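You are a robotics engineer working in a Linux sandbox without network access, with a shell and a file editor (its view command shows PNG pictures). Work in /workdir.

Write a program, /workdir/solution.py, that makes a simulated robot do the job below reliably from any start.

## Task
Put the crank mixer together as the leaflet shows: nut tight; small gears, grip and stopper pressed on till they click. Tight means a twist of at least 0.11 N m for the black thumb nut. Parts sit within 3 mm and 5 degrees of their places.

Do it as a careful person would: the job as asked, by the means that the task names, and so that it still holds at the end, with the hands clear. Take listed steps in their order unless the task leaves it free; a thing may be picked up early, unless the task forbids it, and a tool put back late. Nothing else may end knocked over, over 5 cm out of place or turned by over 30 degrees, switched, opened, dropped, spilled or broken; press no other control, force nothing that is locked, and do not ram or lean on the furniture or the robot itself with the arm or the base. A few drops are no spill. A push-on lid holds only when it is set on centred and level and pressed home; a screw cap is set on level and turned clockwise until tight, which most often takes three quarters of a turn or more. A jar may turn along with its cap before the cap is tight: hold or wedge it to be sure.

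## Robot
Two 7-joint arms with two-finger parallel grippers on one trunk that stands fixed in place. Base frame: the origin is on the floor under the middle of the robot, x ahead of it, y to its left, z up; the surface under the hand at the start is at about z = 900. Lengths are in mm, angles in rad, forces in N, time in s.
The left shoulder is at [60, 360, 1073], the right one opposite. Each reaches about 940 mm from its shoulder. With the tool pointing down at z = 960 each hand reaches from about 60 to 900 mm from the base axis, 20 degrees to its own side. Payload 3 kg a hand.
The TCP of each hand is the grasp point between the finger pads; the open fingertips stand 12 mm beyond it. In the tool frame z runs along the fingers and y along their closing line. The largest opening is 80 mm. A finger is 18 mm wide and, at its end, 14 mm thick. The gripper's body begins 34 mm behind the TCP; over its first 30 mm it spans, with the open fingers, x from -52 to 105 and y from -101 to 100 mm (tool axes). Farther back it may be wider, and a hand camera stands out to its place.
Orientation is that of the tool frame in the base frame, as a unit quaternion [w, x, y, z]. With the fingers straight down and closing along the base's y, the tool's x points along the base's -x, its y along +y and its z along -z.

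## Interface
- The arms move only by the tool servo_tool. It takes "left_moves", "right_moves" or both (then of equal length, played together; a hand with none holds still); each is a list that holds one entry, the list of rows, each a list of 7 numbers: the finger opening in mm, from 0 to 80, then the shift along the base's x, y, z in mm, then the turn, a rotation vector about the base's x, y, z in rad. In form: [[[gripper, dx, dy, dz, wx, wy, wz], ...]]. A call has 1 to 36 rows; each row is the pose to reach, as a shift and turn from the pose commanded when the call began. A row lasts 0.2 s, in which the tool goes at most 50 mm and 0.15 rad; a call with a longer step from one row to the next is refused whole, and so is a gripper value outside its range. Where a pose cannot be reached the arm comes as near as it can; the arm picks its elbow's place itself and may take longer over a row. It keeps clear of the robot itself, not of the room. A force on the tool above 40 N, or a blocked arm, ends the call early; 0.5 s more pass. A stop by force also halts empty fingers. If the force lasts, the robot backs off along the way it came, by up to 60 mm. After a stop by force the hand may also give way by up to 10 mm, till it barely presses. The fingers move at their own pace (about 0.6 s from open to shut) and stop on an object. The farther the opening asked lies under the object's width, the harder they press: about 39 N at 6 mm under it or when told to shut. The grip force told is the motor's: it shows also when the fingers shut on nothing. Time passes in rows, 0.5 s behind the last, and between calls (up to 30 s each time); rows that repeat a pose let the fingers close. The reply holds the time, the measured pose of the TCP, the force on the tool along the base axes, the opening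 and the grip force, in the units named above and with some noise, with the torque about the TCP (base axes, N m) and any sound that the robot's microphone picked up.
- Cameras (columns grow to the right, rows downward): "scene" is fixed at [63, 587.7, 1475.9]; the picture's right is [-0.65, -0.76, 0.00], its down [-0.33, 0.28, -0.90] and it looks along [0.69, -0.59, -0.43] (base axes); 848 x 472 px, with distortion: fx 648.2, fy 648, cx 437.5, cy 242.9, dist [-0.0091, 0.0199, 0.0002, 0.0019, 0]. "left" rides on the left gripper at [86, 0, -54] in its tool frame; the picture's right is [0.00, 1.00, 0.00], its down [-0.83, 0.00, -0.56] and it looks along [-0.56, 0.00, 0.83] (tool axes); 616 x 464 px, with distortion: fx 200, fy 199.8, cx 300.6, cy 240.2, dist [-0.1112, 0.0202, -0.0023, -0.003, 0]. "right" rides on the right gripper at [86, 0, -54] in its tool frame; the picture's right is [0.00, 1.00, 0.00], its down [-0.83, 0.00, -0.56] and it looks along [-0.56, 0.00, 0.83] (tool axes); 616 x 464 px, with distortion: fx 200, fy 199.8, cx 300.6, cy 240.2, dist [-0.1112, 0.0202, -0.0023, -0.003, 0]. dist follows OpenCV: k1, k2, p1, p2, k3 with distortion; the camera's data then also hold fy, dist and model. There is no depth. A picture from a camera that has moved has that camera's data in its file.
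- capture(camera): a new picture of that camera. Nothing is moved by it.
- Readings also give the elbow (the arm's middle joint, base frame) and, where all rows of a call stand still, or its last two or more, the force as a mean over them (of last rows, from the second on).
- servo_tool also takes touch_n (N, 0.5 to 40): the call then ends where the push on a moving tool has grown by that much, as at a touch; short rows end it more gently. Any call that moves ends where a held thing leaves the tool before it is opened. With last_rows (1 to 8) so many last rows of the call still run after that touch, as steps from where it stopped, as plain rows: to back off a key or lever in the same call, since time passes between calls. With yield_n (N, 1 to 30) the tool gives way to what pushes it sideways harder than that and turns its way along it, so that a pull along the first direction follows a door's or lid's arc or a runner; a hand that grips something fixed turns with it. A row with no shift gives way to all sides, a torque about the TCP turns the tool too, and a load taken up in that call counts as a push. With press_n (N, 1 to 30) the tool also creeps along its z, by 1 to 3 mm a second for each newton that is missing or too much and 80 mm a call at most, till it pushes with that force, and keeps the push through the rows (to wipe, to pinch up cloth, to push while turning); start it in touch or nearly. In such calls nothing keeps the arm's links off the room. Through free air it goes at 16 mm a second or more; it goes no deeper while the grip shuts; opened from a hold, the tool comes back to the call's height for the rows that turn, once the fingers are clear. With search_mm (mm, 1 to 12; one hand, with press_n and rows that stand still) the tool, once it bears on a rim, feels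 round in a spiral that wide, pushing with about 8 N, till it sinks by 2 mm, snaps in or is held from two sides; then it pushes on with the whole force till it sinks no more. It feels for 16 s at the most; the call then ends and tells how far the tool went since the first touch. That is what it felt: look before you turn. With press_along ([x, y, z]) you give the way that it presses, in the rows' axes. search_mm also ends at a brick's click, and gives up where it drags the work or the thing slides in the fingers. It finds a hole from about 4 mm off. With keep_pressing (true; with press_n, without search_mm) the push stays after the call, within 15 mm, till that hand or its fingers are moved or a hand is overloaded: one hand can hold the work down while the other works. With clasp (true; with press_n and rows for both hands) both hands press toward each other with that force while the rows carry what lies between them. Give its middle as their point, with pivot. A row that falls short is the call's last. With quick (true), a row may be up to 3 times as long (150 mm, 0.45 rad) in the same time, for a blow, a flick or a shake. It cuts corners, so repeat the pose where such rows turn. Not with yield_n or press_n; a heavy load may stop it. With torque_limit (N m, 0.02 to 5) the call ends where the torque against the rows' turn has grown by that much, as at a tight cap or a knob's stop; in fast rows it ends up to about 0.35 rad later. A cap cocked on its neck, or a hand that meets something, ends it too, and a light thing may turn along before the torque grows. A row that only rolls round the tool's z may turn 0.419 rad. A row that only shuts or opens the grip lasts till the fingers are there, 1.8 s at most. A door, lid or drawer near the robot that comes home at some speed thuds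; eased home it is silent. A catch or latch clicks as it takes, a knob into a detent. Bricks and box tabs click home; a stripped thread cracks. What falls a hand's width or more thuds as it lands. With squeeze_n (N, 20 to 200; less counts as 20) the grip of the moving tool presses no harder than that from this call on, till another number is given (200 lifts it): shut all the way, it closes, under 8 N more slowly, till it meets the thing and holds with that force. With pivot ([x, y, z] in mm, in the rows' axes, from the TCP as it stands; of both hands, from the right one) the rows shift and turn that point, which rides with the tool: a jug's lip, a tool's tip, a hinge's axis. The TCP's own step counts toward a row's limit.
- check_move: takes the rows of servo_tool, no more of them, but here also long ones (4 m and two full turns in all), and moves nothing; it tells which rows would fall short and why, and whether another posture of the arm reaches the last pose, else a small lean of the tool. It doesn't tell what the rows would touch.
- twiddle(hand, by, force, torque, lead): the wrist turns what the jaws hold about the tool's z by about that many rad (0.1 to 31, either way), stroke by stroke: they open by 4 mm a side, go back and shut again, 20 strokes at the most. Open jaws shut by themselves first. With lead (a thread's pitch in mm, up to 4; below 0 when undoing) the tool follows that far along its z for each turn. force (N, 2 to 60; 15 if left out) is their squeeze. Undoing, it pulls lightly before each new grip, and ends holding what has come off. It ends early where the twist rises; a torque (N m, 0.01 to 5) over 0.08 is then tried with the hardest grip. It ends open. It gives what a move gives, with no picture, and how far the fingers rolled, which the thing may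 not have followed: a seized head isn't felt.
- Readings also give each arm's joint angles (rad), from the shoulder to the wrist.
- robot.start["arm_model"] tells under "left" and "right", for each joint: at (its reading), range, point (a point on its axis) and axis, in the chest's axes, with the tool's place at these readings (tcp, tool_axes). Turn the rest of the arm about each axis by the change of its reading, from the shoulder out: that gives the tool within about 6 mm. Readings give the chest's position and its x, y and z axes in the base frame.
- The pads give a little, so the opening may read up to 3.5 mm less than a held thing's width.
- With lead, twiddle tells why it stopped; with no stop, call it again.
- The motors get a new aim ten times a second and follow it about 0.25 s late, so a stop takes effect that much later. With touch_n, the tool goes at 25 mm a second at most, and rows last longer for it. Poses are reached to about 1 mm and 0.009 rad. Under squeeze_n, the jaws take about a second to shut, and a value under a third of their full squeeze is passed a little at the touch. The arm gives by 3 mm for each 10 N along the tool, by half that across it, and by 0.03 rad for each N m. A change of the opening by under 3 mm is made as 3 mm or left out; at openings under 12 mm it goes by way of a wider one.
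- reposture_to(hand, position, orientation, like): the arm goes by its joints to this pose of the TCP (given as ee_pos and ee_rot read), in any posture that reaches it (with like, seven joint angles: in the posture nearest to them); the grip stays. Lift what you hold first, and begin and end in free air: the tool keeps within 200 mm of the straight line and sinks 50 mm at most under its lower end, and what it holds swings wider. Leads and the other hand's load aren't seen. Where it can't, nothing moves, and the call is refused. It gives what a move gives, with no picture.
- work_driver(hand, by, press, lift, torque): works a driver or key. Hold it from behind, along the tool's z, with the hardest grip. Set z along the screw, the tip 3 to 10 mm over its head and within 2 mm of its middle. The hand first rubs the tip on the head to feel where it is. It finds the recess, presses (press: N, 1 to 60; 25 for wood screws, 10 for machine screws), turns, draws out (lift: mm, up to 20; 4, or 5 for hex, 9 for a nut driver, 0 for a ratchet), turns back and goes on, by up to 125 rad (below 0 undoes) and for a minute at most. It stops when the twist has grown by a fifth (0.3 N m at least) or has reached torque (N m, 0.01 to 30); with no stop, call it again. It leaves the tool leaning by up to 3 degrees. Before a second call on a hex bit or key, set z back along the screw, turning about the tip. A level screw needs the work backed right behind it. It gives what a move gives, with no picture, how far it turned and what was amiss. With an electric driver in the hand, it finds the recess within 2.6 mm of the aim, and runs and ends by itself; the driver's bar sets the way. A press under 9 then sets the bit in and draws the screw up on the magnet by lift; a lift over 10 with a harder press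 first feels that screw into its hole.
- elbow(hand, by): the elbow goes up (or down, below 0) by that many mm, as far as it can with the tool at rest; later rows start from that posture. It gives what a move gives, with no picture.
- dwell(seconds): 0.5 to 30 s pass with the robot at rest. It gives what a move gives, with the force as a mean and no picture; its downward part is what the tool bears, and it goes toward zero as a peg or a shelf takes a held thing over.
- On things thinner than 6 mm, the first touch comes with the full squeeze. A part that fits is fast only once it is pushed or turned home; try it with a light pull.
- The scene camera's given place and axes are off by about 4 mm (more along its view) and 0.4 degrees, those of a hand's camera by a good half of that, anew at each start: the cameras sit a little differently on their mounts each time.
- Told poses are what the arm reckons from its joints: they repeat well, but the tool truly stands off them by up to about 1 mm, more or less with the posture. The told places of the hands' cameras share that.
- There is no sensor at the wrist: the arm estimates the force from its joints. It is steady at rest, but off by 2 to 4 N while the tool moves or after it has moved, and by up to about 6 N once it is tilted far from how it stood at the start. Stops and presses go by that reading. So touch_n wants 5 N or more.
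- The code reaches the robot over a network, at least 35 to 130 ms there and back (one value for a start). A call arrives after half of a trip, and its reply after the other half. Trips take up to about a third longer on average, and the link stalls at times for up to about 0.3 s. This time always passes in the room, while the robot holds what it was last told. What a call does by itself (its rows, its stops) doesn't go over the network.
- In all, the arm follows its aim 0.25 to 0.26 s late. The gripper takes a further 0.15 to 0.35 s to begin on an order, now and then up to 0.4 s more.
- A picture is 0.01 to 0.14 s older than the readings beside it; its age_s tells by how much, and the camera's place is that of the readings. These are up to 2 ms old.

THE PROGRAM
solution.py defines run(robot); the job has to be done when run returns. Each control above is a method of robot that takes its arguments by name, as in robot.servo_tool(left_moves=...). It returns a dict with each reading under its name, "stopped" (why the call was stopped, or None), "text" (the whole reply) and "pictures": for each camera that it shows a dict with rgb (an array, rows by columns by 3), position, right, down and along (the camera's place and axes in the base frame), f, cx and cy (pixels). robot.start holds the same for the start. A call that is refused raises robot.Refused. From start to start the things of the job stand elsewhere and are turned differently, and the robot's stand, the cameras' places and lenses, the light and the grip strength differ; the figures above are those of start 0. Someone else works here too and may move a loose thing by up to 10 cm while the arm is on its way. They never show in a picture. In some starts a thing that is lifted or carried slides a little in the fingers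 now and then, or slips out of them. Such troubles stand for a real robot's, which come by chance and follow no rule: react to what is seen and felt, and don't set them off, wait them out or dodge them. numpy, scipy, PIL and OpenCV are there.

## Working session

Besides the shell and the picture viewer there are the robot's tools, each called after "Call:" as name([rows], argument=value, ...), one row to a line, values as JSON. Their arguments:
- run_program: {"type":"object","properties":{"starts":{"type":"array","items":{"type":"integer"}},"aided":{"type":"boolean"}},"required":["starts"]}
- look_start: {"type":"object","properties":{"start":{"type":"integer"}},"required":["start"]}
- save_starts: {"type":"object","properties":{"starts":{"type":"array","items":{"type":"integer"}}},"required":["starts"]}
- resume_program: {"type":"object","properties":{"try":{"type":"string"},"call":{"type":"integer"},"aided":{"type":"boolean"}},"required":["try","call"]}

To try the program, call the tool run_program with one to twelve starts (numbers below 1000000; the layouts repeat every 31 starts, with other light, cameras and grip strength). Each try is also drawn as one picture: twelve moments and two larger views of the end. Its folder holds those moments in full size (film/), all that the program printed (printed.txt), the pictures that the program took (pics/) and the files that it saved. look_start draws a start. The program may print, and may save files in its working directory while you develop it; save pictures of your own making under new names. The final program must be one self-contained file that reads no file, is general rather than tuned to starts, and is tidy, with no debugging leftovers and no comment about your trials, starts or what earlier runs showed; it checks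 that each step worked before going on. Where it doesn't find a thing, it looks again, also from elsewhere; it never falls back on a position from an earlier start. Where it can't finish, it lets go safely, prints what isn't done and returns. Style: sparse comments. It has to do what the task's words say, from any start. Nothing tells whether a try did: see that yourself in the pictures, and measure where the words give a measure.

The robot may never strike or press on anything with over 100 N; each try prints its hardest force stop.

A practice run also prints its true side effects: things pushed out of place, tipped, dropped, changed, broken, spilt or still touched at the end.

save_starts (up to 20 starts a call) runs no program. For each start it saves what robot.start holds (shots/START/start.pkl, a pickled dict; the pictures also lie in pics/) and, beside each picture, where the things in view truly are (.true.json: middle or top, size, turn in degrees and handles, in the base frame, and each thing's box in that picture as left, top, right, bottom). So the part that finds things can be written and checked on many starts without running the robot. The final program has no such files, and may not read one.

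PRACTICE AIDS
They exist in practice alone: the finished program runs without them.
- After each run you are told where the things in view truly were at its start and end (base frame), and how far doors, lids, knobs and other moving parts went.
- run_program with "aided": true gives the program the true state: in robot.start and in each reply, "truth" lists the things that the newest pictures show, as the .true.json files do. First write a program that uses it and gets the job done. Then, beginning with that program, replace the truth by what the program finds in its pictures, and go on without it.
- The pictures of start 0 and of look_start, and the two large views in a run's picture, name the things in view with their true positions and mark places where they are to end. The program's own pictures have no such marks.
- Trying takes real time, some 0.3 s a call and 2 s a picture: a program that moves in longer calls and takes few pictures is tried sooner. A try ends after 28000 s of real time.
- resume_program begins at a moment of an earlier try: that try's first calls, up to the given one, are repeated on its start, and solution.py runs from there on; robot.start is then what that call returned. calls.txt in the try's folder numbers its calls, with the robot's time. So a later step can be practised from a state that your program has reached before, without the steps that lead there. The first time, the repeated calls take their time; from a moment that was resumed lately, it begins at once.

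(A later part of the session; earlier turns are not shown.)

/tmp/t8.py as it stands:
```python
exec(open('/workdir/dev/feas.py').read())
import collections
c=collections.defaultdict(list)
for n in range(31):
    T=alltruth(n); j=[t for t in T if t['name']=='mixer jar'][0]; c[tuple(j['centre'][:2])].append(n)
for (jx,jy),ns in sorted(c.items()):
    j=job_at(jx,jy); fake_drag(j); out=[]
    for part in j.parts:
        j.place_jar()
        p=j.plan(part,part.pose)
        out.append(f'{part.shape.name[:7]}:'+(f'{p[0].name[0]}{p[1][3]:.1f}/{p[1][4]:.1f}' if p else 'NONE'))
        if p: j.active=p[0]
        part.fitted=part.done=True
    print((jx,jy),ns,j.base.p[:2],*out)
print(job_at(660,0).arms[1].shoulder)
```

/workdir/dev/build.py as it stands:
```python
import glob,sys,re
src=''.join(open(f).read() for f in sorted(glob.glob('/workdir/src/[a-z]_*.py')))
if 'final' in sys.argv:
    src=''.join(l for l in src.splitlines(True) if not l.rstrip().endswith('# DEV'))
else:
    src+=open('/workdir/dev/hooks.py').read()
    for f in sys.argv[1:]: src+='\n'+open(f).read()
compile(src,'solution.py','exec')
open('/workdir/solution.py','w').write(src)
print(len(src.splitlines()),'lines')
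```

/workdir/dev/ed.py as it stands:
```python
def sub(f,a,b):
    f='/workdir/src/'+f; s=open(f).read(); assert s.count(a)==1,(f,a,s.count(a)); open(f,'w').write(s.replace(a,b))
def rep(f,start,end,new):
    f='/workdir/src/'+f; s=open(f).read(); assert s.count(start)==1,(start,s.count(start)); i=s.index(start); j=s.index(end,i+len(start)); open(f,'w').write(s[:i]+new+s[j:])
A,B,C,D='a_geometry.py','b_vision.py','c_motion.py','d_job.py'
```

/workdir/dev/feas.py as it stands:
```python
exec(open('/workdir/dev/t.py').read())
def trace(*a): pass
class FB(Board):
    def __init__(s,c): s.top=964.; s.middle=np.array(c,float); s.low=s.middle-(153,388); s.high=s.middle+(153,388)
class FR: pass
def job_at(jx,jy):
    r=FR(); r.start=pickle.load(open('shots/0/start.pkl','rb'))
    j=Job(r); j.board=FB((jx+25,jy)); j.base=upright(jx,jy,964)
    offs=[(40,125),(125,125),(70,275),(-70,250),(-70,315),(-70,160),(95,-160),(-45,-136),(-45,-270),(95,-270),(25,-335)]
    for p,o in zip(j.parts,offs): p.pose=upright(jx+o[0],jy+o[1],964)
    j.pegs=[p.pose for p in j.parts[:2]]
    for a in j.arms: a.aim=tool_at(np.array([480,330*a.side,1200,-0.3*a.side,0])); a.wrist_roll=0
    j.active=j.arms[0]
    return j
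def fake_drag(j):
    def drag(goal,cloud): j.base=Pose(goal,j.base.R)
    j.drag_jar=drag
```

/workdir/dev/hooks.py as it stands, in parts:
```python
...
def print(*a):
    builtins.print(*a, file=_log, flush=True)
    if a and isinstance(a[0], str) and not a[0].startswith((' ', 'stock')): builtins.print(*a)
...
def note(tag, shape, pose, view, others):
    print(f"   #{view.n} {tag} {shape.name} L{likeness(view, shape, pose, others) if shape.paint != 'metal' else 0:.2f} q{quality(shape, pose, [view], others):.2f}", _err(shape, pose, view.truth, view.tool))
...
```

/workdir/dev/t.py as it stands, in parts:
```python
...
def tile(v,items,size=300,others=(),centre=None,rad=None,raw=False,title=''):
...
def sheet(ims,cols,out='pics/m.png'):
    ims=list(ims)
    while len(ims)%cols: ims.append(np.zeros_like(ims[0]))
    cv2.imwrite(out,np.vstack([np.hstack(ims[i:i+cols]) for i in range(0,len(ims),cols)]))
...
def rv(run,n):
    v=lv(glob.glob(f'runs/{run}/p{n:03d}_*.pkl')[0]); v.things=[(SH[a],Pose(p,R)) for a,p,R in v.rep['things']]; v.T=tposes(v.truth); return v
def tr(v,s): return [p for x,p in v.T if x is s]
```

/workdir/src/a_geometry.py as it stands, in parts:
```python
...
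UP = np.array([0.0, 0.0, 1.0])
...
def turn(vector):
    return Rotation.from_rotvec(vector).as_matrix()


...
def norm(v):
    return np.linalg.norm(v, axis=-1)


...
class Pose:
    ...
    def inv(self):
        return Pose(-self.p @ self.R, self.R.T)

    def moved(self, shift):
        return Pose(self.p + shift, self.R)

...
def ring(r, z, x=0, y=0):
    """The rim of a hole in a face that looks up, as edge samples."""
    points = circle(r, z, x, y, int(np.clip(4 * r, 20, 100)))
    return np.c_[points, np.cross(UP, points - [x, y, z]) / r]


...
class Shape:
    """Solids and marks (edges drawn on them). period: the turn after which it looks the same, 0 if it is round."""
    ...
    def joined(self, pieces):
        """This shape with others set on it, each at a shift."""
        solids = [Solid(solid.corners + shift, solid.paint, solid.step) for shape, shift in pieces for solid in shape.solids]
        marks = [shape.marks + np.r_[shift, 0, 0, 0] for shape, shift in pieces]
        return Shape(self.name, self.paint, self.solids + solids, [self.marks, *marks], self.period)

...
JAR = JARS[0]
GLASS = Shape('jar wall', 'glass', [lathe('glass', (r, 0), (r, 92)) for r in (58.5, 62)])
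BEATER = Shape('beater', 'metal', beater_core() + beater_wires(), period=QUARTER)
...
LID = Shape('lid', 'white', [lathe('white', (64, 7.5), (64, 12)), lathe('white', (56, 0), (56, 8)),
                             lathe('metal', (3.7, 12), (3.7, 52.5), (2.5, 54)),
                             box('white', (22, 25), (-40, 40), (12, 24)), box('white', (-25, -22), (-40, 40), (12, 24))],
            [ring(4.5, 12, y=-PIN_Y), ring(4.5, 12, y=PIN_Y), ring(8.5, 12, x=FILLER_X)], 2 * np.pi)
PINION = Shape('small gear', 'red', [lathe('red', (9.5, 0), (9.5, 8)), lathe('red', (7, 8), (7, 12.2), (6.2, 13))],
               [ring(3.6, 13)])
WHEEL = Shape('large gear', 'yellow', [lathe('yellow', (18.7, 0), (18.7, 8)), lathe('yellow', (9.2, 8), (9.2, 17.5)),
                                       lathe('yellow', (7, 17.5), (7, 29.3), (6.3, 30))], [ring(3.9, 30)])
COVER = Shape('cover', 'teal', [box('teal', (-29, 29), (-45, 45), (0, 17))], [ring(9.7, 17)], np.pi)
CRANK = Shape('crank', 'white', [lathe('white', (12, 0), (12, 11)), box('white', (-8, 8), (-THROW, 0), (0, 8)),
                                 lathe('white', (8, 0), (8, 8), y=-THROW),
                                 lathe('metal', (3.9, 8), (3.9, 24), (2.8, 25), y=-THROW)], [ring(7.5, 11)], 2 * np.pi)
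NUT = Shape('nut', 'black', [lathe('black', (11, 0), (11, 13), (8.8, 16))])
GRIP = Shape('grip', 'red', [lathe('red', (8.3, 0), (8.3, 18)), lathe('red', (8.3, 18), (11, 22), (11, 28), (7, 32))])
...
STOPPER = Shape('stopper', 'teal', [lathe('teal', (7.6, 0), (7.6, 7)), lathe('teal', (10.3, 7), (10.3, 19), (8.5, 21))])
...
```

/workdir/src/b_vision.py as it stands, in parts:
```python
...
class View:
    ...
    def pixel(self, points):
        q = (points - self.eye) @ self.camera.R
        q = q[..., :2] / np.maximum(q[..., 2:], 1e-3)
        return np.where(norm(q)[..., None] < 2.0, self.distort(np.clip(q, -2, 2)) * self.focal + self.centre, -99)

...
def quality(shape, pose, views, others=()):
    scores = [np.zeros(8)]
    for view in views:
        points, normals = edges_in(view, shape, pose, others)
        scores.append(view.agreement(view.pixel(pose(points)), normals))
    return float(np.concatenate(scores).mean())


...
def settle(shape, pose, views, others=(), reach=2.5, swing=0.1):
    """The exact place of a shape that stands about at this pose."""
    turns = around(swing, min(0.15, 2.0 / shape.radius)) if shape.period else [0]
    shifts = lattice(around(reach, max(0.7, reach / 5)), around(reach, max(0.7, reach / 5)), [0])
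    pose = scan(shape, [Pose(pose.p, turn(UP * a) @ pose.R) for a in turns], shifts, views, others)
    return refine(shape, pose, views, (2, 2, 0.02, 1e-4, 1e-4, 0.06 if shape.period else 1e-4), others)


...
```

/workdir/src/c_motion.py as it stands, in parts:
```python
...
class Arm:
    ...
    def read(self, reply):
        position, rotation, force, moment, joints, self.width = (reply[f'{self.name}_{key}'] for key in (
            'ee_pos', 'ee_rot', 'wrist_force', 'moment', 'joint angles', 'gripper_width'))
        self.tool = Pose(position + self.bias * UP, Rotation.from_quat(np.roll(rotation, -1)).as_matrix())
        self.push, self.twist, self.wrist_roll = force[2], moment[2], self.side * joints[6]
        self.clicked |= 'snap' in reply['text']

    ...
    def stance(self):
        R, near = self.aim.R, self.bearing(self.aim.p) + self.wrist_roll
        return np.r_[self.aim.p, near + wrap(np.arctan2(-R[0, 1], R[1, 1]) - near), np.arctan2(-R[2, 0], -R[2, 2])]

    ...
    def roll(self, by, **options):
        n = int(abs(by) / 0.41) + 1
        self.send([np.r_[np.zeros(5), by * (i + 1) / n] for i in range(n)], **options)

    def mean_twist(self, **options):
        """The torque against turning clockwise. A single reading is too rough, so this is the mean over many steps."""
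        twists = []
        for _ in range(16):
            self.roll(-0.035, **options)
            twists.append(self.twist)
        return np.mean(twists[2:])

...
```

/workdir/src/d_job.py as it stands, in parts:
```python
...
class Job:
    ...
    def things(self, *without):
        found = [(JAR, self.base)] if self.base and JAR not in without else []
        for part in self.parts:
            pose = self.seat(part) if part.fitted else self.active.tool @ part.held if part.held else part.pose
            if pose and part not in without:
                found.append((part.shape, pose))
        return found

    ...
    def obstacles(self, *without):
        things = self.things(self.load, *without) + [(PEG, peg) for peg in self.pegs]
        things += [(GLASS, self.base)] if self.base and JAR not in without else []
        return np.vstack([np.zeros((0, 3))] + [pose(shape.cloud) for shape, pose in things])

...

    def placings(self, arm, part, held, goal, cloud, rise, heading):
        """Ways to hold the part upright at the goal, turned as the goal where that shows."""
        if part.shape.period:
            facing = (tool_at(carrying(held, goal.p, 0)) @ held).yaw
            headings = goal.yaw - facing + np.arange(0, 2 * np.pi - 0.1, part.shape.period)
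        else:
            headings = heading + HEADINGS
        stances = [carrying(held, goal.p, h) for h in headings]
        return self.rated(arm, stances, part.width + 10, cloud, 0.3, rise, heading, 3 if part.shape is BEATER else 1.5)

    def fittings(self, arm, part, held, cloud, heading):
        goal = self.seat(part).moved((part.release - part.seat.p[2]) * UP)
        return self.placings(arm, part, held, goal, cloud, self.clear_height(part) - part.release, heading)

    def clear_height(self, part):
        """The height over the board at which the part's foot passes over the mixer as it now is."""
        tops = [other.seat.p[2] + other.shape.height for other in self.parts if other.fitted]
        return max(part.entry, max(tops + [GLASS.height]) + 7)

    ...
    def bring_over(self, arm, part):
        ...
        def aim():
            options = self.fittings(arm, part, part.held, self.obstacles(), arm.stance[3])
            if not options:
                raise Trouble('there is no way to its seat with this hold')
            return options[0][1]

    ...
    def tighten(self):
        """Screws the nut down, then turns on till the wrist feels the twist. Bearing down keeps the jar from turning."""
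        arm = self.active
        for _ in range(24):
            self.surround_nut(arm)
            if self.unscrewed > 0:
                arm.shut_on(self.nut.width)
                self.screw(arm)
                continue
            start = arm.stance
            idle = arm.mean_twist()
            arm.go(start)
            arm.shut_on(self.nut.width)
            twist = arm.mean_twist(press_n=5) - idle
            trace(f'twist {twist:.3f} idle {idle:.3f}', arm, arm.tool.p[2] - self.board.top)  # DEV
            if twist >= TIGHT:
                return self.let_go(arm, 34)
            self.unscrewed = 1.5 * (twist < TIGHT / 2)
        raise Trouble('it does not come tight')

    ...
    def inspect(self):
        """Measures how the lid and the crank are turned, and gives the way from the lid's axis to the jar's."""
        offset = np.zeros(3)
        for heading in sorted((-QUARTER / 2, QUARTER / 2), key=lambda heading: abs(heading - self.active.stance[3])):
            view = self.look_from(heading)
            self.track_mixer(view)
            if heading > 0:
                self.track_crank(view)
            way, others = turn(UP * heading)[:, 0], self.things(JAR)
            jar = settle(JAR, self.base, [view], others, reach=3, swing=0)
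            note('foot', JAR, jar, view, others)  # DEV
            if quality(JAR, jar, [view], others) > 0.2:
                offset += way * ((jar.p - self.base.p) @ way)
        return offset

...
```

Call:
run_program(starts=[13,14,17,20], aided=true)

```text
start 13: the program ran to its end; ended at 556 s after 353 calls; force stops 0; side effects: none; picture: runs/022_start13/film.png
truly, at the start (base frame, mm): mixer jar middle [660.0, 90.0, 1010.0], turned -90.0 degrees; wire beater middle [785.0, 215.0, 1013.0], turned -90.0 degrees; wire beater middle [700.0, 215.0, 1013.0], turned -90.0 degrees; geared lid middle [730.0, 365.0, 991.0], turned -90.0 degrees; large yellow gear middle [590.0, 250.0, 979.0], turned -90.0 degrees; gear cover middle [755.0, -70.0, 973.0], turned -90.0 degrees; white crank middle [615.0, -69.0, 976.0], turned -90.0 degrees; small red gear middle [590.0, 405.0, 970.0], turned -90.0 degrees; small red gear middle [590.0, 340.0, 970.0], turned -90.0 degrees; black thumb nut middle [615.0, -180.0, 972.0], turned -90.0 degrees; red crank grip middle [755.0, -180.0, 980.0], turned -90.0 degrees; teal stopper middle [685.0, -245.0, 974.0], turned -90.0 degrees; pastry board middle [685.0, 90.0, 942.0], turned -90.0 degrees; kitchen scale tare button middle [664.0, 515.0, 919.0], slid to -0.0 (shut 0.0, open 2.0)
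truly, at the end (base frame, mm): mixer jar middle [628.0, 93.0, 1010.0], turned -103.0 degrees; wire beater middle [635.0, 119.0, 1023.0], turned -104.0 degrees; wire beater middle [623.0, 67.0, 1022.0], turned -104.0 degrees; geared lid middle [629.0, 93.0, 1076.0], turned -104.0 degrees; gear cover middle [630.0, 94.0, 1070.0], turned -103.0 degrees; white crank middle [623.0, 70.0, 1091.0], turned -104.0 degrees; black thumb nut middle [629.0, 93.0, 1100.0], turned -105.0 degrees; red crank grip middle [617.0, 43.0, 1103.0], turned -91.0 degrees; teal stopper middle [586.0, 104.0, 1065.0], turned -91.0 degrees; pastry board middle [685.0, 90.0, 942.0], turned -90.0 degrees
truly, parts that move: kitchen scale tare button slides from 0 (shut) to 2 (open) mm: -0 at the start, -0 to -0 on the way, -0 at the end; dial turns from 0 (shut) to 355 (open) degrees: 0 at the start, 0 to 0 on the way, 0 at the end
TEST drag jar from [650.04  81.87 964.2 ] -0.12510189639409394
TEST to [626.7   94.89 964.2 ] -0.2408585343984068
TEST drag from [755.86 -69.49 964.2 ]
TEST to [756.05 -28.76 964.2 ] 0.04184477977004612 [ 756.4     1.7  1050.3    -3.67   -0.15]
TEST drag from [615.75 -44.67 964.2 ]
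TEST to [639.8  -72.11 964.2 ] 1.0839400408830344 [ 643.2  -103.   1044.2     1.57    0.  ]
The mixer is assembled.

start 14: the program ran to its end; ended at 596 s after 380 calls; force stops 0; side effects: none; picture: runs/022_start14/film.png
truly, at the start (base frame, mm): mixer jar middle [710.0, -60.0, 1010.0], turned -90.0 degrees; wire beater middle [835.0, 65.0, 1013.0], turned -90.0 degrees; wire beater middle [750.0, 65.0, 1013.0], turned -90.0 degrees; geared lid middle [780.0, 215.0, 991.0], turned -90.0 degrees; large yellow gear middle [640.0, 100.0, 979.0], turned -90.0 degrees; gear cover middle [805.0, -220.0, 973.0], turned -90.0 degrees; white crank middle [665.0, -219.0, 976.0], turned -90.0 degrees; small red gear middle [640.0, 255.0, 970.0], turned -90.0 degrees; small red gear middle [640.0, 190.0, 970.0], turned -90.0 degrees; black thumb nut middle [665.0, -330.0, 972.0], turned -90.0 degrees; red crank grip middle [805.0, -330.0, 980.0], turned -90.0 degrees; teal stopper middle [735.0, -395.0, 974.0], turned -90.0 degrees
truly, at the end (base frame, mm): mixer jar middle [646.0, -21.0, 1010.0], turned -109.0 degrees; wire beater middle [654.0, 5.0, 1023.0], turned -110.0 degrees; wire beater middle [637.0, -46.0, 1022.0], turned -110.0 degrees; geared lid middle [646.0, -20.0, 1076.0], turned -110.0 degrees; large yellow gear middle [646.0, -20.0, 1076.0], turned -111.0 degrees; gear cover middle [646.0, -20.0, 1070.0], turned -109.0 degrees; white crank middle [638.0, -42.0, 1091.0], turned -110.0 degrees; small red gear middle [655.0, 5.0, 1068.0], turned -108.0 degrees; small red gear middle [637.0, -46.0, 1068.0], turned -111.0 degrees; black thumb nut middle [646.0, -20.0, 1100.0], turned -112.0 degrees; red crank grip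 middle [629.0, -69.0, 1103.0], turned -93.0 degrees; teal stopper middle [604.0, -5.0, 1065.0], turned -89.0 degrees; kitchen scale tare button middle [714.0, 365.0, 919.0], slid to -0.0 (shut 0.0, open 2.0); silicone spatula middle [640.0, 620.0, 906.0], turned -90.0 degrees; kitchen scale middle [800.0, 420.0, 909.0], turned -90.0 degrees; pastry board middle [735.0, -60.0, 942.0], turned -90.0 degrees
truly, parts that move: kitchen scale tare button slides from 0 (shut) to 2 (open) mm: -0 at the start, -0 to -0 on the way, -0 at the end; dial turns from 0 (shut) to 355 (open) degrees: 0 at the start, 0 to 0 on the way, 0 at the end
TEST drag jar from [669.57 -32.5  964.4 ] 0.3728786017237031
TEST to [646.84 -18.73 964.4 ] 0.45695903551377576
TEST drag from [ 803.62 -219.37  964.4 ]
TEST to [ 804.7  -176.15  964.4 ] 0.4115169941025488 [ 804.   -145.   1049.6     0.26    0.  ]
TEST drag from [ 664.01 -195.09  964.4 ]
TEST to [ 687.75 -225.37  964.4 ] 1.9991633298674045 [ 690.8  -251.2  1043.9     1.57    0.  ]
stopper: there is no way to its seat with this hold
stopper: there is no way to its seat with this hold
The mixer is assembled.

start 17: the program ran to its end; ended at 585 s after 363 calls; force stops 0; side effects: none; picture: runs/022_start17/film.png
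truly, at the start (base frame, mm): mixer jar middle [660.0, 90.0, 1010.0], turned -90.0 degrees; wire beater middle [785.0, 215.0, 1013.0], turned -90.0 degrees; wire beater middle [700.0, 215.0, 1013.0], turned -90.0 degrees; geared lid middle [730.0, 365.0, 991.0], turned -90.0 degrees; large yellow gear middle [590.0, 250.0, 979.0], turned -90.0 degrees; gear cover middle [755.0, -70.0, 973.0], turned -90.0 degrees; white crank middle [615.0, -69.0, 976.0], turned -90.0 degrees; small red gear middle [590.0, 405.0, 970.0], turned -90.0 degrees; small red gear middle [590.0, 340.0, 970.0], turned -90.0 degrees; black thumb nut middle [615.0, -180.0, 972.0], turned -90.0 degrees; red crank grip middle [755.0, -180.0, 980.0], turned -90.0 degrees; teal stopper middle [685.0, -245.0, 974.0], turned -90.0 degrees; pastry board middle [685.0, 90.0, 942.0], turned -90.0 degrees; kitchen scale tare button middle [664.0, 515.0, 919.0], slid to -0.0 (shut 0.0, open 2.0); dial middle [890.0, 400.0, 948.0], turned to 0.0 degrees (shut 0.0, open 355.0); kitchen timer middle [890.0, 400.0, 917.0], turned -90.0 degrees
truly, at the end (base frame, mm): mixer jar middle [626.0, 92.0, 1010.0], turned -103.0 degrees; wire beater middle [632.0, 119.0, 1023.0], turned -104.0 degrees; wire beater middle [620.0, 66.0, 1023.0], turned -105.0 degrees; geared lid middle [627.0, 92.0, 1076.0], turned -103.0 degrees; gear cover middle [628.0, 92.0, 1070.0], turned -103.0 degrees; white crank middle [622.0, 70.0, 1091.0], turned -104.0 degrees; black thumb nut middle [627.0, 92.0, 1100.0], turned -104.0 degrees; red crank grip middle [615.0, 42.0, 1103.0], turned -92.0 degrees; teal stopper middle [583.0, 102.0, 1065.0], turned -90.0 degrees; kitchen scale tare button middle [664.0, 515.0,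 919.0], slid to -0.0 (shut 0.0, open 2.0); pastry board middle [685.0, 90.0, 942.0], turned -90.0 degrees
truly, parts that move: kitchen scale tare button slides from 0 (shut) to 2 (open) mm: -0 at the start, -0 to -0 on the way, -0 at the end; dial turns from 0 (shut) to 355 (open) degrees: 0 at the start, 0 to 0 on the way, 0 at the end
TEST drag jar from [650.94  79.95 965.1 ] -0.06446633170132887
TEST to [627.77  93.58 965.1 ] -0.2538829363278725
TEST drag from [755.04 -68.98 965.1 ]
TEST to [760.06 -30.13 965.1 ] -0.0021507032158151165 [ 760.7     2.3  1051.6    -3.67   -0.15]
TEST drag from [615.21 -44.32 965.1 ]
TEST to [642.2 -73.9 965.1] 1.1595413528428493 [ 647.6  -102.8  1043.6     1.57   -0.  ]
The mixer is assembled.

start 20: the program ran to its end; ended at 673 s after 404 calls; force stops 0; side effects: none; picture: runs/022_start20/film.png
truly, at the start (base frame, mm): mixer jar middle [710.0, 40.0, 1010.0], turned -90.0 degrees; wire beater middle [835.0, 165.0, 1013.0], turned -90.0 degrees; wire beater middle [750.0, 165.0, 1013.0], turned -90.0 degrees; geared lid middle [780.0, 315.0, 991.0], turned -90.0 degrees; large yellow gear middle [640.0, 200.0, 979.0], turned -90.0 degrees; gear cover middle [805.0, -120.0, 973.0], turned -90.0 degrees; white crank middle [665.0, -119.0, 976.0], turned -90.0 degrees; small red gear middle [640.0, 355.0, 970.0], turned -90.0 degrees; small red gear middle [640.0, 290.0, 970.0], turned -90.0 degrees; black thumb nut middle [665.0, -230.0, 972.0], turned -90.0 degrees; red crank grip middle [805.0, -230.0, 980.0], turned -90.0 degrees; teal stopper middle [735.0, -295.0, 974.0], turned -90.0 degrees; pastry board middle [735.0, 40.0, 942.0], turned -90.0 degrees
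truly, at the end (base frame, mm): mixer jar middle [664.0, 47.0, 1010.0], turned -88.0 degrees; wire beater middle [664.0, 74.0, 1023.0], turned -90.0 degrees; wire beater middle [665.0, 20.0, 1023.0], turned -90.0 degrees; geared lid middle [665.0, 46.0, 1076.0], turned -90.0 degrees; gear cover middle [666.0, 45.0, 1070.0], turned -90.0 degrees; white crank middle [665.0, 21.0, 1091.0], turned -90.0 degrees; black thumb nut middle [665.0, 46.0, 1100.0], turned -90.0 degrees; red crank grip middle [665.0, -7.0, 1103.0], turned -88.0 degrees; teal stopper middle [620.0, 46.0, 1065.0], turned -89.0 degrees
truly, parts that move: kitchen scale tare button slides from 0 (shut) to 2 (open) mm: -0 at the start, -0 to -0 on the way, -0 at the end; dial turns from 0 (shut) to 355 (open) degrees: 0 at the start, 0 to 0 on the way, 0 at the end
small gear: it slipped out of the fingers
small gear: it slipped out of the fingers
TEST drag jar from [683.3   36.59 963.4 ] 0.4542599189166921
TEST to [660.1   49.58 963.4 ] -0.4102978883399944
TEST drag from [ 804.67 -120.89  963.4 ]
TEST to [805.25 -81.78 963.4 ] -0.43318153208139015 [ 785.1   -80.5  1048.      0.26    0.  ]
TEST drag from [665.19 -95.79 963.4 ]
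TEST to [ 688.77 -127.32  963.4 ] 0.1568509628917353 [ 690.6  -155.5  1041.1     1.57    0.  ]
The mixer is assembled.
```

```bash
cd /workdir; grep -A22 -m1 "plan stopper" runs/022_start14/log.txt | cut -c1-200; grep -B3 -A3 "slipped" runs/022_start20/log.txt | cut -c1-260; for s in 13 14 17 20; do echo == $s; grep -E "felt|twist|square|odd|SLID" runs/022_start$s/log.txt | cut -c1-170; done
```

```text
 t495 right plan stopper [ 734.79 -395.14  987.4     2.62    0.  ]
   #70 check jar L0.66 q0.41 err [0.8 3.7 0.4] yaw -0.5
   #70 part stopper L0.86 q0.58 err [0.2 1.9 0.4]
   #71 part stopper L0.89 q0.58 err [-0.1  1.1  0.4]
stopper: there is no way to its seat with this hold
   #73 hold q0.44 steady q0.47  err [0.6 0.6 0.7]
 t515 right lower dz -0.0 F0.7 w19.7
 t518 right plan stopper [ 741.06 -399.26  987.4     2.62    0.  ]
   #74 part stopper L0.89 q0.57 err [0.2 1.1 0.4]
   #75 part stopper L0.90 q0.58 err [0.6 0.8 0.4]
stopper: there is no way to its seat with this hold
   #77 hold q0.44 steady q0.47  err [ 1.1 -0.1  0.9]
 t533 right lower dz 0.3 F0.7 w19.7
 t536 right plan stopper [ 741.84 -398.59  987.4     2.62    0.  ]
   #78 check jar L0.44 q0.49 err [1.4 4.1 0.4] yaw -0.5
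   #78 part stopper L0.89 q0.57 err [0.3 0.7 0.4]
   #79 part stopper L0.89 q0.57 err [0.8 0.9 0.4]
   #81 hold q0.45 steady q0.49  err [-0.4  1.3  0.7]
   #81 track lid L0.95 q0.71 err [-0.1  1.5  0.4] yaw 1.0
   #82 hold q0.45 steady q0.23 loose q0.26 [-3.   0.1 -0. ] pitch -15.5  err [0.3 0.3 0.2]
   #82 track lid L0.96 q0.62 err [0.6 1.  0.4] yaw 0.7
   aim off [0.4 0.4] stance [ 603.67   -5.54 1091.42    2.62   -0.  ]
 t555 right lower dz 0.5 F-0.2 w19.7
   #29 part small gear L0.82 q0.51 err [ 0.1 -0.6 -0.6]
   #30 part small gear L0.86 q0.44 err [ 1.2 -0.4 -0.6]
   t183.1 ! heard: thud stopped in row 8 (left hand): the held thing left the tool; the commanded pose is now the measured one
small gear: it slipped out of the fingers
stock top 963.4 bias -0.5 missing [] cpu 16: 
 t199 left plan small gear [640.16 354.16 981.4   -0.79   0.  ]
   #36 part small gear L0.85 q0.52 err [-0.1 -0.8 -0.6]
   #37 part small gear L0.87 q0.52 err [-0.1 -1.1 -0.6]
   t229.8 ! stopped in row 5 (left hand): the held thing left the tool; the commanded pose is now the measured one
small gear: it slipped out of the fingers
stock top 963.4 bias -0.5 missing [] cpu 15: 
 t245 left plan small gear [632.93 343.06 981.4   -0.79   0.  ]
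   #43 part small gear L0.86 q0.51 err [ 0.3 -0.1 -0.6]
== 13
 t11 left felt 964.2
 t26 right felt 964.4
 t426 right twist 0.281 idle -0.036 dz 144.0 F4.3 w20.7
 t441 right square lid -4.5 crank 0.8 offset [0.94 0.75 0.  ]
 t460 right square lid -0.6 crank 0.6 offset [-0.36  0.79  0.  ]
 t535 right square lid -0.2 crank 2.6 offset [-0.18  1.14  0.  ]
 t551 right square lid -1.3 crank 1.8 offset [-0.43  0.7   0.  ]
== 14
 t13 left felt 964.4
 t28 right felt 964.2
 t432 right twist 0.279 idle 0.046 dz 144.5 F6.2 w20.6
 t446 right square lid -5.0 crank 1.4 offset [0.99 0.49 0.  ]
 t465 right square lid -0.8 crank 1.6 offset [ 0.08 -0.05  0.  ]
 t575 right square lid -0.5 crank 3.7 offset [0.48 0.21 0.  ]
 t592 right square lid -1.1 crank 2.0 offset [0.39 0.   0.  ]
== 17
 t11 left felt 965.1
 t26 right felt 964.0
 t437 right twist 0.224 idle -0.012 dz 144.6 F3.5 w20.8
 t450 right square lid -4.9 crank 1.3 offset [0.77 0.8  0.  ]
 t470 right square lid -0.7 crank 1.4 offset [ 2.23 -2.25  0.  ]
 t489 right square lid -0.1 crank 1.6 offset [-0.51  0.95  0.  ]
 t563 right square lid 0.2 crank 3.6 offset [-0.15  1.18  0.  ]
 t580 right square lid -0.5 crank 1.3 offset [-0.44  1.04  0.  ]
== 20
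 t12 left felt 963.4
 t27 right felt 963.9
   #15 hold q0.37 steady q0.12 loose q0.35 [0.  1.1 5.7] pitch -0.8 SLID err [ 0.3  0.5 -0.1] yaw -0.2
   #16 hold q0.37 steady q0.09 loose q0.36 [0.4 1.1 5.7] pitch 0.2 SLID err [-0.4  0.7 -0.8] yaw -0.3
 t521 right twist 0.324 idle -0.101 dz 143.8 F4.5 w21.0
 t534 right square lid -4.7 crank 0.5 offset [ 3.73 -2.07  0.  ]
 t554 right square lid -0.6 crank 0.4 offset [-0.32  1.15  0.  ]
 t623 right square lid -1.7 crank 2.4 offset [ 3.12 -1.96  0.  ]
 t646 left square lid -0.9 crank 2.5 offset [ 2.52 -0.84  0.  ]
 t668 left square lid -0.3 crank 2.2 offset [1.55 0.19 0.  ]
```

```bash
cd /workdir && grep -B2 -E "foot|square" runs/022_start20/log.txt | grep -E "foot|square|track" | cut -c1-170;  grep -B2 -E "foot|square" runs/022_start17/log.txt | grep -E "foot|square|track" | cut -c1-170 | head -16; grep -n -E "^(1[0-9][0-9]) " runs/022_start20/calls.txt | sed -n 1,60p | tr '\n' ' '
```

```text
   #75 track lid L0.97 q0.64 err [-1.  -1.  -0.6] yaw 0.0
   #75 foot jar L0.27 q0.58 err [-0.5 -1.5 -0.6] yaw -5.9
   #76 track lid L0.83 q0.62 err [ 1.  -0.  -0.6] yaw 0.4
   #76 foot jar L0.06 q0.50 err [ 5.8 -2.4 -0.6] yaw -5.6
 t534 right square lid -4.7 crank 0.5 offset [ 3.73 -2.07  0.  ]
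   #77 track lid L0.95 q0.65 err [-1.6 -1.3 -0.6] yaw -0.3
   #77 foot jar L0.28 q0.56 err [-0.3 -0.6 -0.6] yaw -1.4
   #78 track lid L0.85 q0.61 err [ 1.3 -0.7 -0.6] yaw -0.5
   #78 foot jar L0.26 q0.51 err [ 1.  -0.5 -0.6] yaw -1.4
 t554 right square lid -0.6 crank 0.4 offset [-0.32  1.15  0.  ]
   #90 track lid L0.83 q0.59 err [ 1.2 -0.9 -0.6] yaw -0.8
   #90 foot jar L0.05 q0.50 err [ 5.5 -1.8 -0.6] yaw -1.5
   #91 track lid L0.91 q0.63 err [-1.5 -1.3 -0.6] yaw -1.6
   #91 foot jar L0.27 q0.58 err [ 0.  -0.7 -0.6] yaw -2.5
 t623 right square lid -1.7 crank 2.4 offset [ 3.12 -1.96  0.  ]
   #92 track lid L0.82 q0.60 err [ 0.4 -1.1 -0.6] yaw -0.7
   #92 foot jar L0.08 q0.50 err [ 4.2 -3.2 -0.6] yaw -1.6
   #93 track lid L0.90 q0.63 err [-0.9 -0.8 -0.6] yaw -1.8
   #93 foot jar L0.24 q0.58 err [ 0.3 -0.3 -0.6] yaw -2.9
 t646 left square lid -0.9 crank 2.5 offset [ 2.52 -0.84  0.  ]
   #94 track lid L0.82 q0.61 err [ 0.3 -0.5 -0.6] yaw -0.5
   #94 foot jar L0.15 q0.49 err [ 2.6 -2.7 -0.6] yaw -2.5
   #95 track lid L0.91 q0.63 err [-0.9 -0.4 -0.6] yaw -1.2
   #95 foot jar L0.23 q0.58 err [ 0.4 -0.2 -0.6] yaw -3.2
 t668 left square lid -0.3 crank 2.2 offset [1.55 0.19 0.  ]
   #61 track lid L0.97 q0.58 err [-0.4  1.1  1.1] yaw 0.0
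   #61 foot jar L0.20 q0.52 err [0.7 1.1 1.1] yaw -6.0
   #62 track lid L0.87 q0.57 err [-0.5  0.8  1.1] yaw 0.6
   #62 foot jar L0.18 q0.51 err [-0.5  1.   1.1] yaw -5.4
 t450 right square lid -4.9 crank 1.3 offset [0.77 0.8  0.  ]
   #63 track lid L0.98 q0.58 err [-0.7  0.4  1.1] yaw 0.3
   #63 foot jar L0.20 q0.52 err [0.7 0.8 1.1] yaw -1.7
   #64 track lid L0.88 q0.57 err [-0.5  0.1  1.1] yaw 0.7
   #64 foot jar L0.03 q0.48 err [ 2.6 -1.7  1.1] yaw -0.9
 t470 right square lid -0.7 crank 1.4 offset [ 2.23 -2.25  0.  ]
   #65 track lid L0.95 q0.60 err [ 0.2 -0.1  1.1] yaw 0.4
   #65 foot jar L0.21 q0.52 err [1.2 0.7 1.1] yaw -0.7
   #66 track lid L0.88 q0.59 err [0.2 0.2 1.1] yaw 0.4
   #66 foot jar L0.19 q0.48 err [-0.2  0.5  1.1] yaw -0.7
 t489 right square lid -0.1 crank 1.6 offset [-0.51  0.95  0.  ]
   #78 track lid L0.92 q0.60 err [-0.4  0.3  1.1] yaw -1.1
100:100 174.6 s capture 101:101 177.0 s servo_tool 102:102 177.1 s capture 103:103 177.9 s servo_tool 104:104 179.5 s servo_tool 105:105 180.7 s servo_tool 106:106 180.7 s capture 107:107 183.1 s servo_tool 108:108 184.4 s servo_tool 109:109 185.6 s servo_tool 110:110 189.1 s servo_tool 111:111 189.2 s capture 112:112 191.4 s servo_tool 113:113 191.5 s capture 114:114 194.3 s servo_tool 115:115 197.0 s servo_tool 116:116 197.1 s capture 117:117 199.3 s servo_tool 118:118 199.5 s capture 119:119 219.0 s servo_tool 120:120 223.3 s servo_tool 121:121 223.4 s capture 122:122 224.5 s servo_tool 123:123 224.5 s capture 124:124 225.4 s servo_tool 125:125 227.0 s servo_tool 126:126 228.1 s servo_tool 127:127 228.2 s capture 128:128 229.8 s servo_tool 129:129 231.0 s servo_tool 130:130 231.9 s servo_tool 131:131 234.3 s servo_tool 132:132 234.4 s capture 133:133 236.8 s servo_tool 134:134 236.8 s capture 135:135 239.6 s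 servo_tool 136:136 242.4 s servo_tool 137:137 242.4 s capture 138:138 244.8 s servo_tool 139:139 244.9 s capture 140:140 262.9 s servo_tool 141:141 267.1 s servo_tool 142:142 267.1 s capture 143:143 268.2 s servo_tool 144:144 268.4 s capture 145:145 269.2 s servo_tool 146:146 270.8 s servo_tool 147:147 272.0 s servo_tool 148:148 272.0 s capture 149:149 275.7 s servo_tool 150:150 275.7 s capture 151:151 277.6 s servo_tool 152:152 277.6 s capture 153:153 279.0 s servo_tool 154:154 280.4 s servo_tool 155:155 281.5 s servo_tool 156:156 282.5 s servo_tool 157:157 282.6 s capture 158:158 284.2 s servo_tool 159:159 286.8 s servo_tool 
```

```bash
cd /workdir && cat > /tmp/t9.py <<'EOF'
exec(open('/workdir/dev/t.py').read())
ims=[]
for run,n in (('022_start20',75),('022_start20',76),('022_start20',90),('022_start17',64)):
    v=rv(run,n); J=tr(v,JAR)[0].moved((0,0,v.rep['top']-964)); others=v.things[1:]
    c=v.pixel(J.p-turn(UP*np.arctan2(*(J.p-v.eye)[1::-1]))[:,0]*50)
    f=settle(JAR,v.things[0][1],[v],others,reach=3,swing=0)
    ims+=[tile(v,[(JAR,J)],others=others,raw=True,centre=c,rad=60,size=400),tile(v,[(JAR,J),(JAR,f)],others=others,centre=c,rad=60,size=400)]
sheet(ims,4)
EOF
python3 /tmp/t9.py
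```

```text
(no output)
```

View /workdir/pics/m.png

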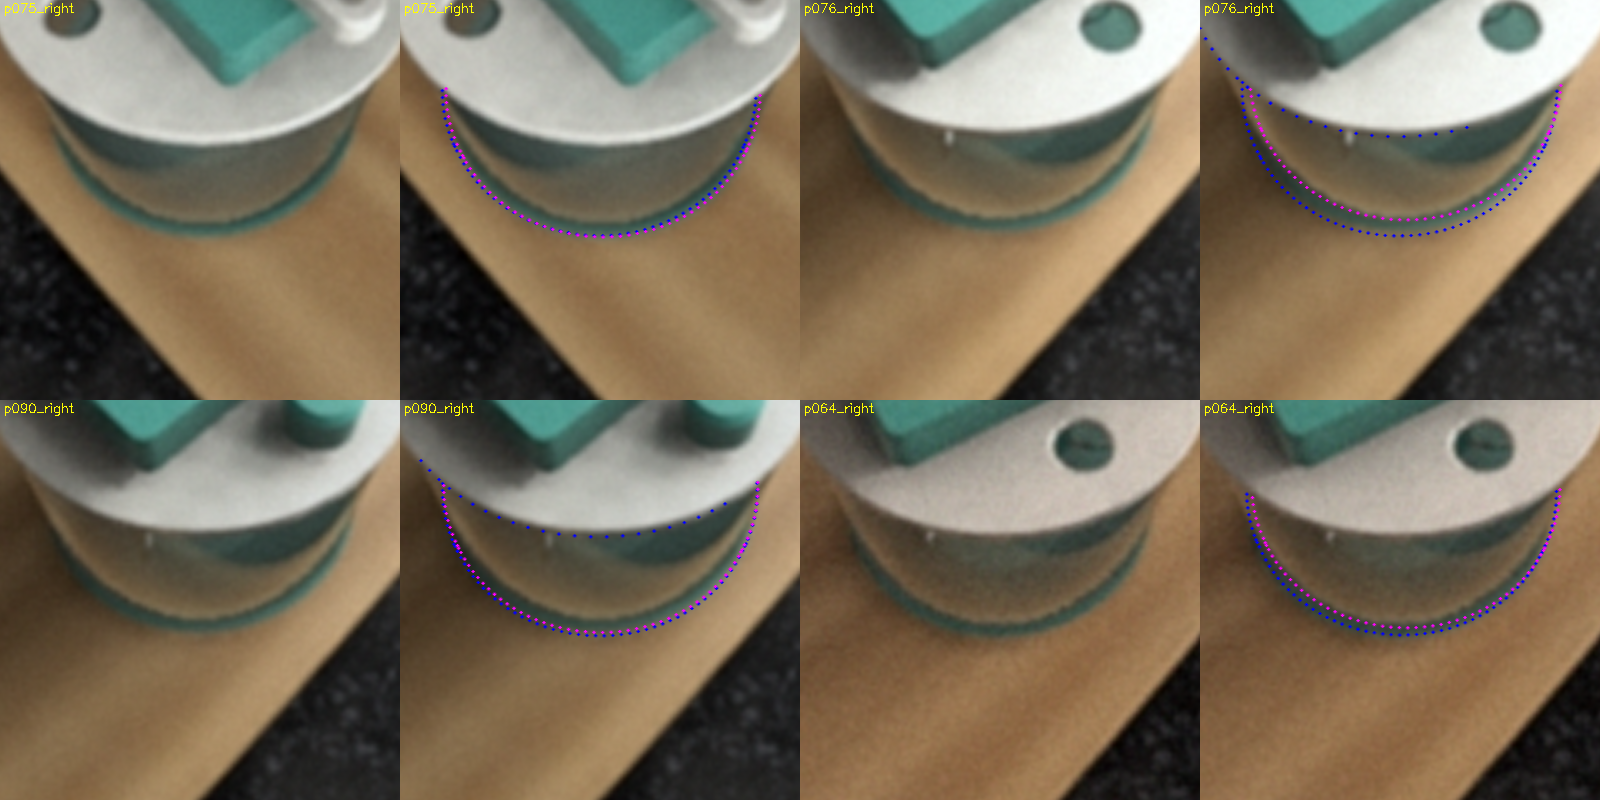

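```bash
cd /workdir && cat > /tmp/t10.py <<'EOF'
exec(open('/workdir/dev/t.py').read())
data=[]
for f in sorted(glob.glob('runs/02[12]_start*/log.txt')):
    for n in re.findall(r'#(\d+) foot',open(f).read()):
        v=rv(f.split('/')[1],int(n)); 
        fixed=[(s,p) for s,p in v.things if s in (PINION,WHEEL,COVER,STOPPER) and p.p[2]>1040]
        lid=[p for s,p in v.things if s is LID][0]
        shape=LID.joined([(s,lid.inv()(p.p)) for s,p in fixed]); oth=[(s,p) for s,p in v.things if s in (CRANK,NUT,GRIP)]
        lid=settle(shape,Pose(tr(v,LID)[0].p*(1,1,0)+lid.p*(0,0,1),tr(v,LID)[0].R),[v],oth)
        data.append((v,lid))
print(len(data))
for r,z in ((0,0),(62,5),(61,5),(60,5),(59,5),(58,5)):
    F=Shape('foot','teal',JAR.solids[:1],[ring(r,z+0.2)] if r else [])
    errs=[];qs=[]
    for v,lid in data:
        way=lid.p-v.eye; way[2]=0; way/=norm(way)
        others=[(LID,lid)]
        f=settle(F,Pose(lid.p-85*UP),[v],others,reach=3.5,swing=0)
        errs.append(((f.p-lid.p)-(tr(v,JAR)[0].p-tr(v,LID)[0].p))@way); qs.append(quality(F,f,[v],others))
    errs=np.array(errs); print(r,z,'mean',errs.mean().round(2),'sd',errs.std().round(2),'range',errs.min().round(1),errs.max().round(1),'q',np.min(qs).round(2),np.mean(qs).round(2))
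EOF
python3 /tmp/t10.py
```

```text
76
0 0 mean 1.06 sd 1.14 range -0.8 4.8 q 0.46 0.57
62 5 mean 0.18 sd 0.92 range -1.7 3.2 q 0.47 0.58
61 5 mean -0.12 sd 0.67 range -1.4 1.5 q 0.47 0.55
60 5 mean 0.67 sd 0.59 range -0.5 1.9 q 0.47 0.53
59 5 mean 0.65 sd 0.63 range -0.8 2.1 q 0.46 0.54
58 5 mean 0.28 sd 0.71 range -1.3 1.8 q 0.46 0.54
```

```bash
cd /workdir && cat > /tmp/e5.py <<'EOF'
exec(open('/workdir/dev/ed.py').read())
sub(A,"GLASS = Shape(","FOOT = Shape('jar foot', 'teal', JAR.solids[:1], [ring(60.5, 5.2)])\nGLASS = Shape(")
sub(D,'''            jar = settle(JAR, self.base, [view], others, reach=3, swing=0)
            note('foot', JAR, jar, view, others)  # DEV
            if quality(JAR, jar, [view], others) > 0.2:
''','''            jar = settle(FOOT, self.base, [view], others, reach=3.5)
            note('foot', JAR, jar, view, others)  # DEV
            if quality(FOOT, jar, [view], others) > 0.3:
''')
sub(C,"self.roll(-0.035, **options)","self.roll(-0.028, **options)")
sub(D,"mean_twist(press_n=5)","mean_twist(press_n=7)")
sub(D,"    def placings(self, arm, part, held, goal, cloud, rise, heading):","    def placings(self, arm, part, held, goal, cloud, rise, heading, least=0.8):")
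sub(D,"part.width + 10, cloud, 0.3, rise","part.width + 10, cloud, least, rise")
sub(D,"    def fittings(self, arm, part, held, cloud, heading):","    def fittings(self, arm, part, held, cloud, heading, least=0.8):")
sub(D,"self.clear_height(part) - part.release, heading)","self.clear_height(part) - part.release, heading, least)")
sub(D,"self.fittings(arm, part, part.held, self.obstacles(), arm.stance[3])","self.fittings(arm, part, part.held, self.obstacles(), arm.stance[3], -1)")
EOF
python3 /tmp/e5.py; python3 /tmp/t8.py; python3 dev/build.py final
```

```text
(660.0, -60.0) [7, 11, 16] [660. -60.] beater:l-1.6/0.1 beater:l-1.6/0.3 lid:l0.0/0.0 small g:r0.8/0.0 small g:l-0.8/0.0 large g:l-1.0/0.0 cover:r1.6/0.0 crank:r1.6/0.0 nut:r0.3/0.0 grip:r0.8/0.0 stopper:r3.1/-0.1
(660.0, -10.0) [5, 10] [660. -10.] beater:l-1.6/0.0 beater:l-1.6/0.0 lid:l0.0/0.0 small g:l-0.8/0.0 small g:l-0.8/0.0 large g:l-1.0/0.0 cover:r1.6/0.0 crank:r1.6/0.0 nut:r0.3/0.0 grip:r0.8/0.0 stopper:r3.1/-0.1
(660.0, 40.0) [1, 2, 4, 6, 9, 15, 18, 19, 21, 22, 23, 25, 27, 28, 29, 30] [660.  40.] beater:l-1.6/0.0 beater:l-1.6/0.0 lid:l0.0/0.0 small g:l-0.8/0.0 small g:l-0.8/0.0 large g:l-1.0/0.0 cover:r1.6/0.0 crank:r1.6/0.0 nut:r0.3/0.0 grip:r0.8/0.0 stopper:r3.1/-0.1
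(660.0, 90.0) [3, 13, 17] [649.  83.] beater:l-1.6/0.0 beater:l-1.6/0.0 lid:l0.0/0.0 small g:l-0.8/0.0 small g:l-0.8/0.0 large g:l-1.0/0.0 cover:r1.6/0.0 crank:r1.6/0.0 nut:r0.3/0.0 grip:r0.8/0.0 stopper:r3.1/-0.1
(710.0, -60.0) [14] [667. -35.] beater:l-1.6/0.0 beater:l-2.6/-0.5 lid:l0.0/0.0 small g:l-0.8/0.0 small g:l-0.8/0.0 large g:l-1.0/0.0 cover:r1.6/0.0 crank:r1.6/0.0 nut:r0.3/0.0 grip:r0.8/0.0 stopper:r3.1/-0.1
(710.0, -10.0) [0, 12] [687.  -1.] beater:l-1.6/0.0 beater:l-2.6/-0.5 lid:l0.0/0.0 small g:l-0.8/0.0 small g:l-0.8/0.0 large g:l-1.0/0.0 cover:r1.6/0.0 crank:r1.6/0.0 nut:r0.3/0.0 grip:r0.8/0.0 stopper:r3.1/-0.1
(710.0, 40.0) [8, 20, 24, 26] [683.  33.] beater:l-1.6/0.0 beater:l0.5/0.3 lid:l0.0/0.0 small g:l-0.8/0.0 small g:l-0.8/0.0 large g:l-1.0/0.0 cover:r1.6/0.0 crank:r1.6/0.0 nut:r0.3/0.0 grip:r0.8/0.0 stopper:r3.1/-0.1
[  60.03 -360.01 1072.9 ]
1478 lines
```

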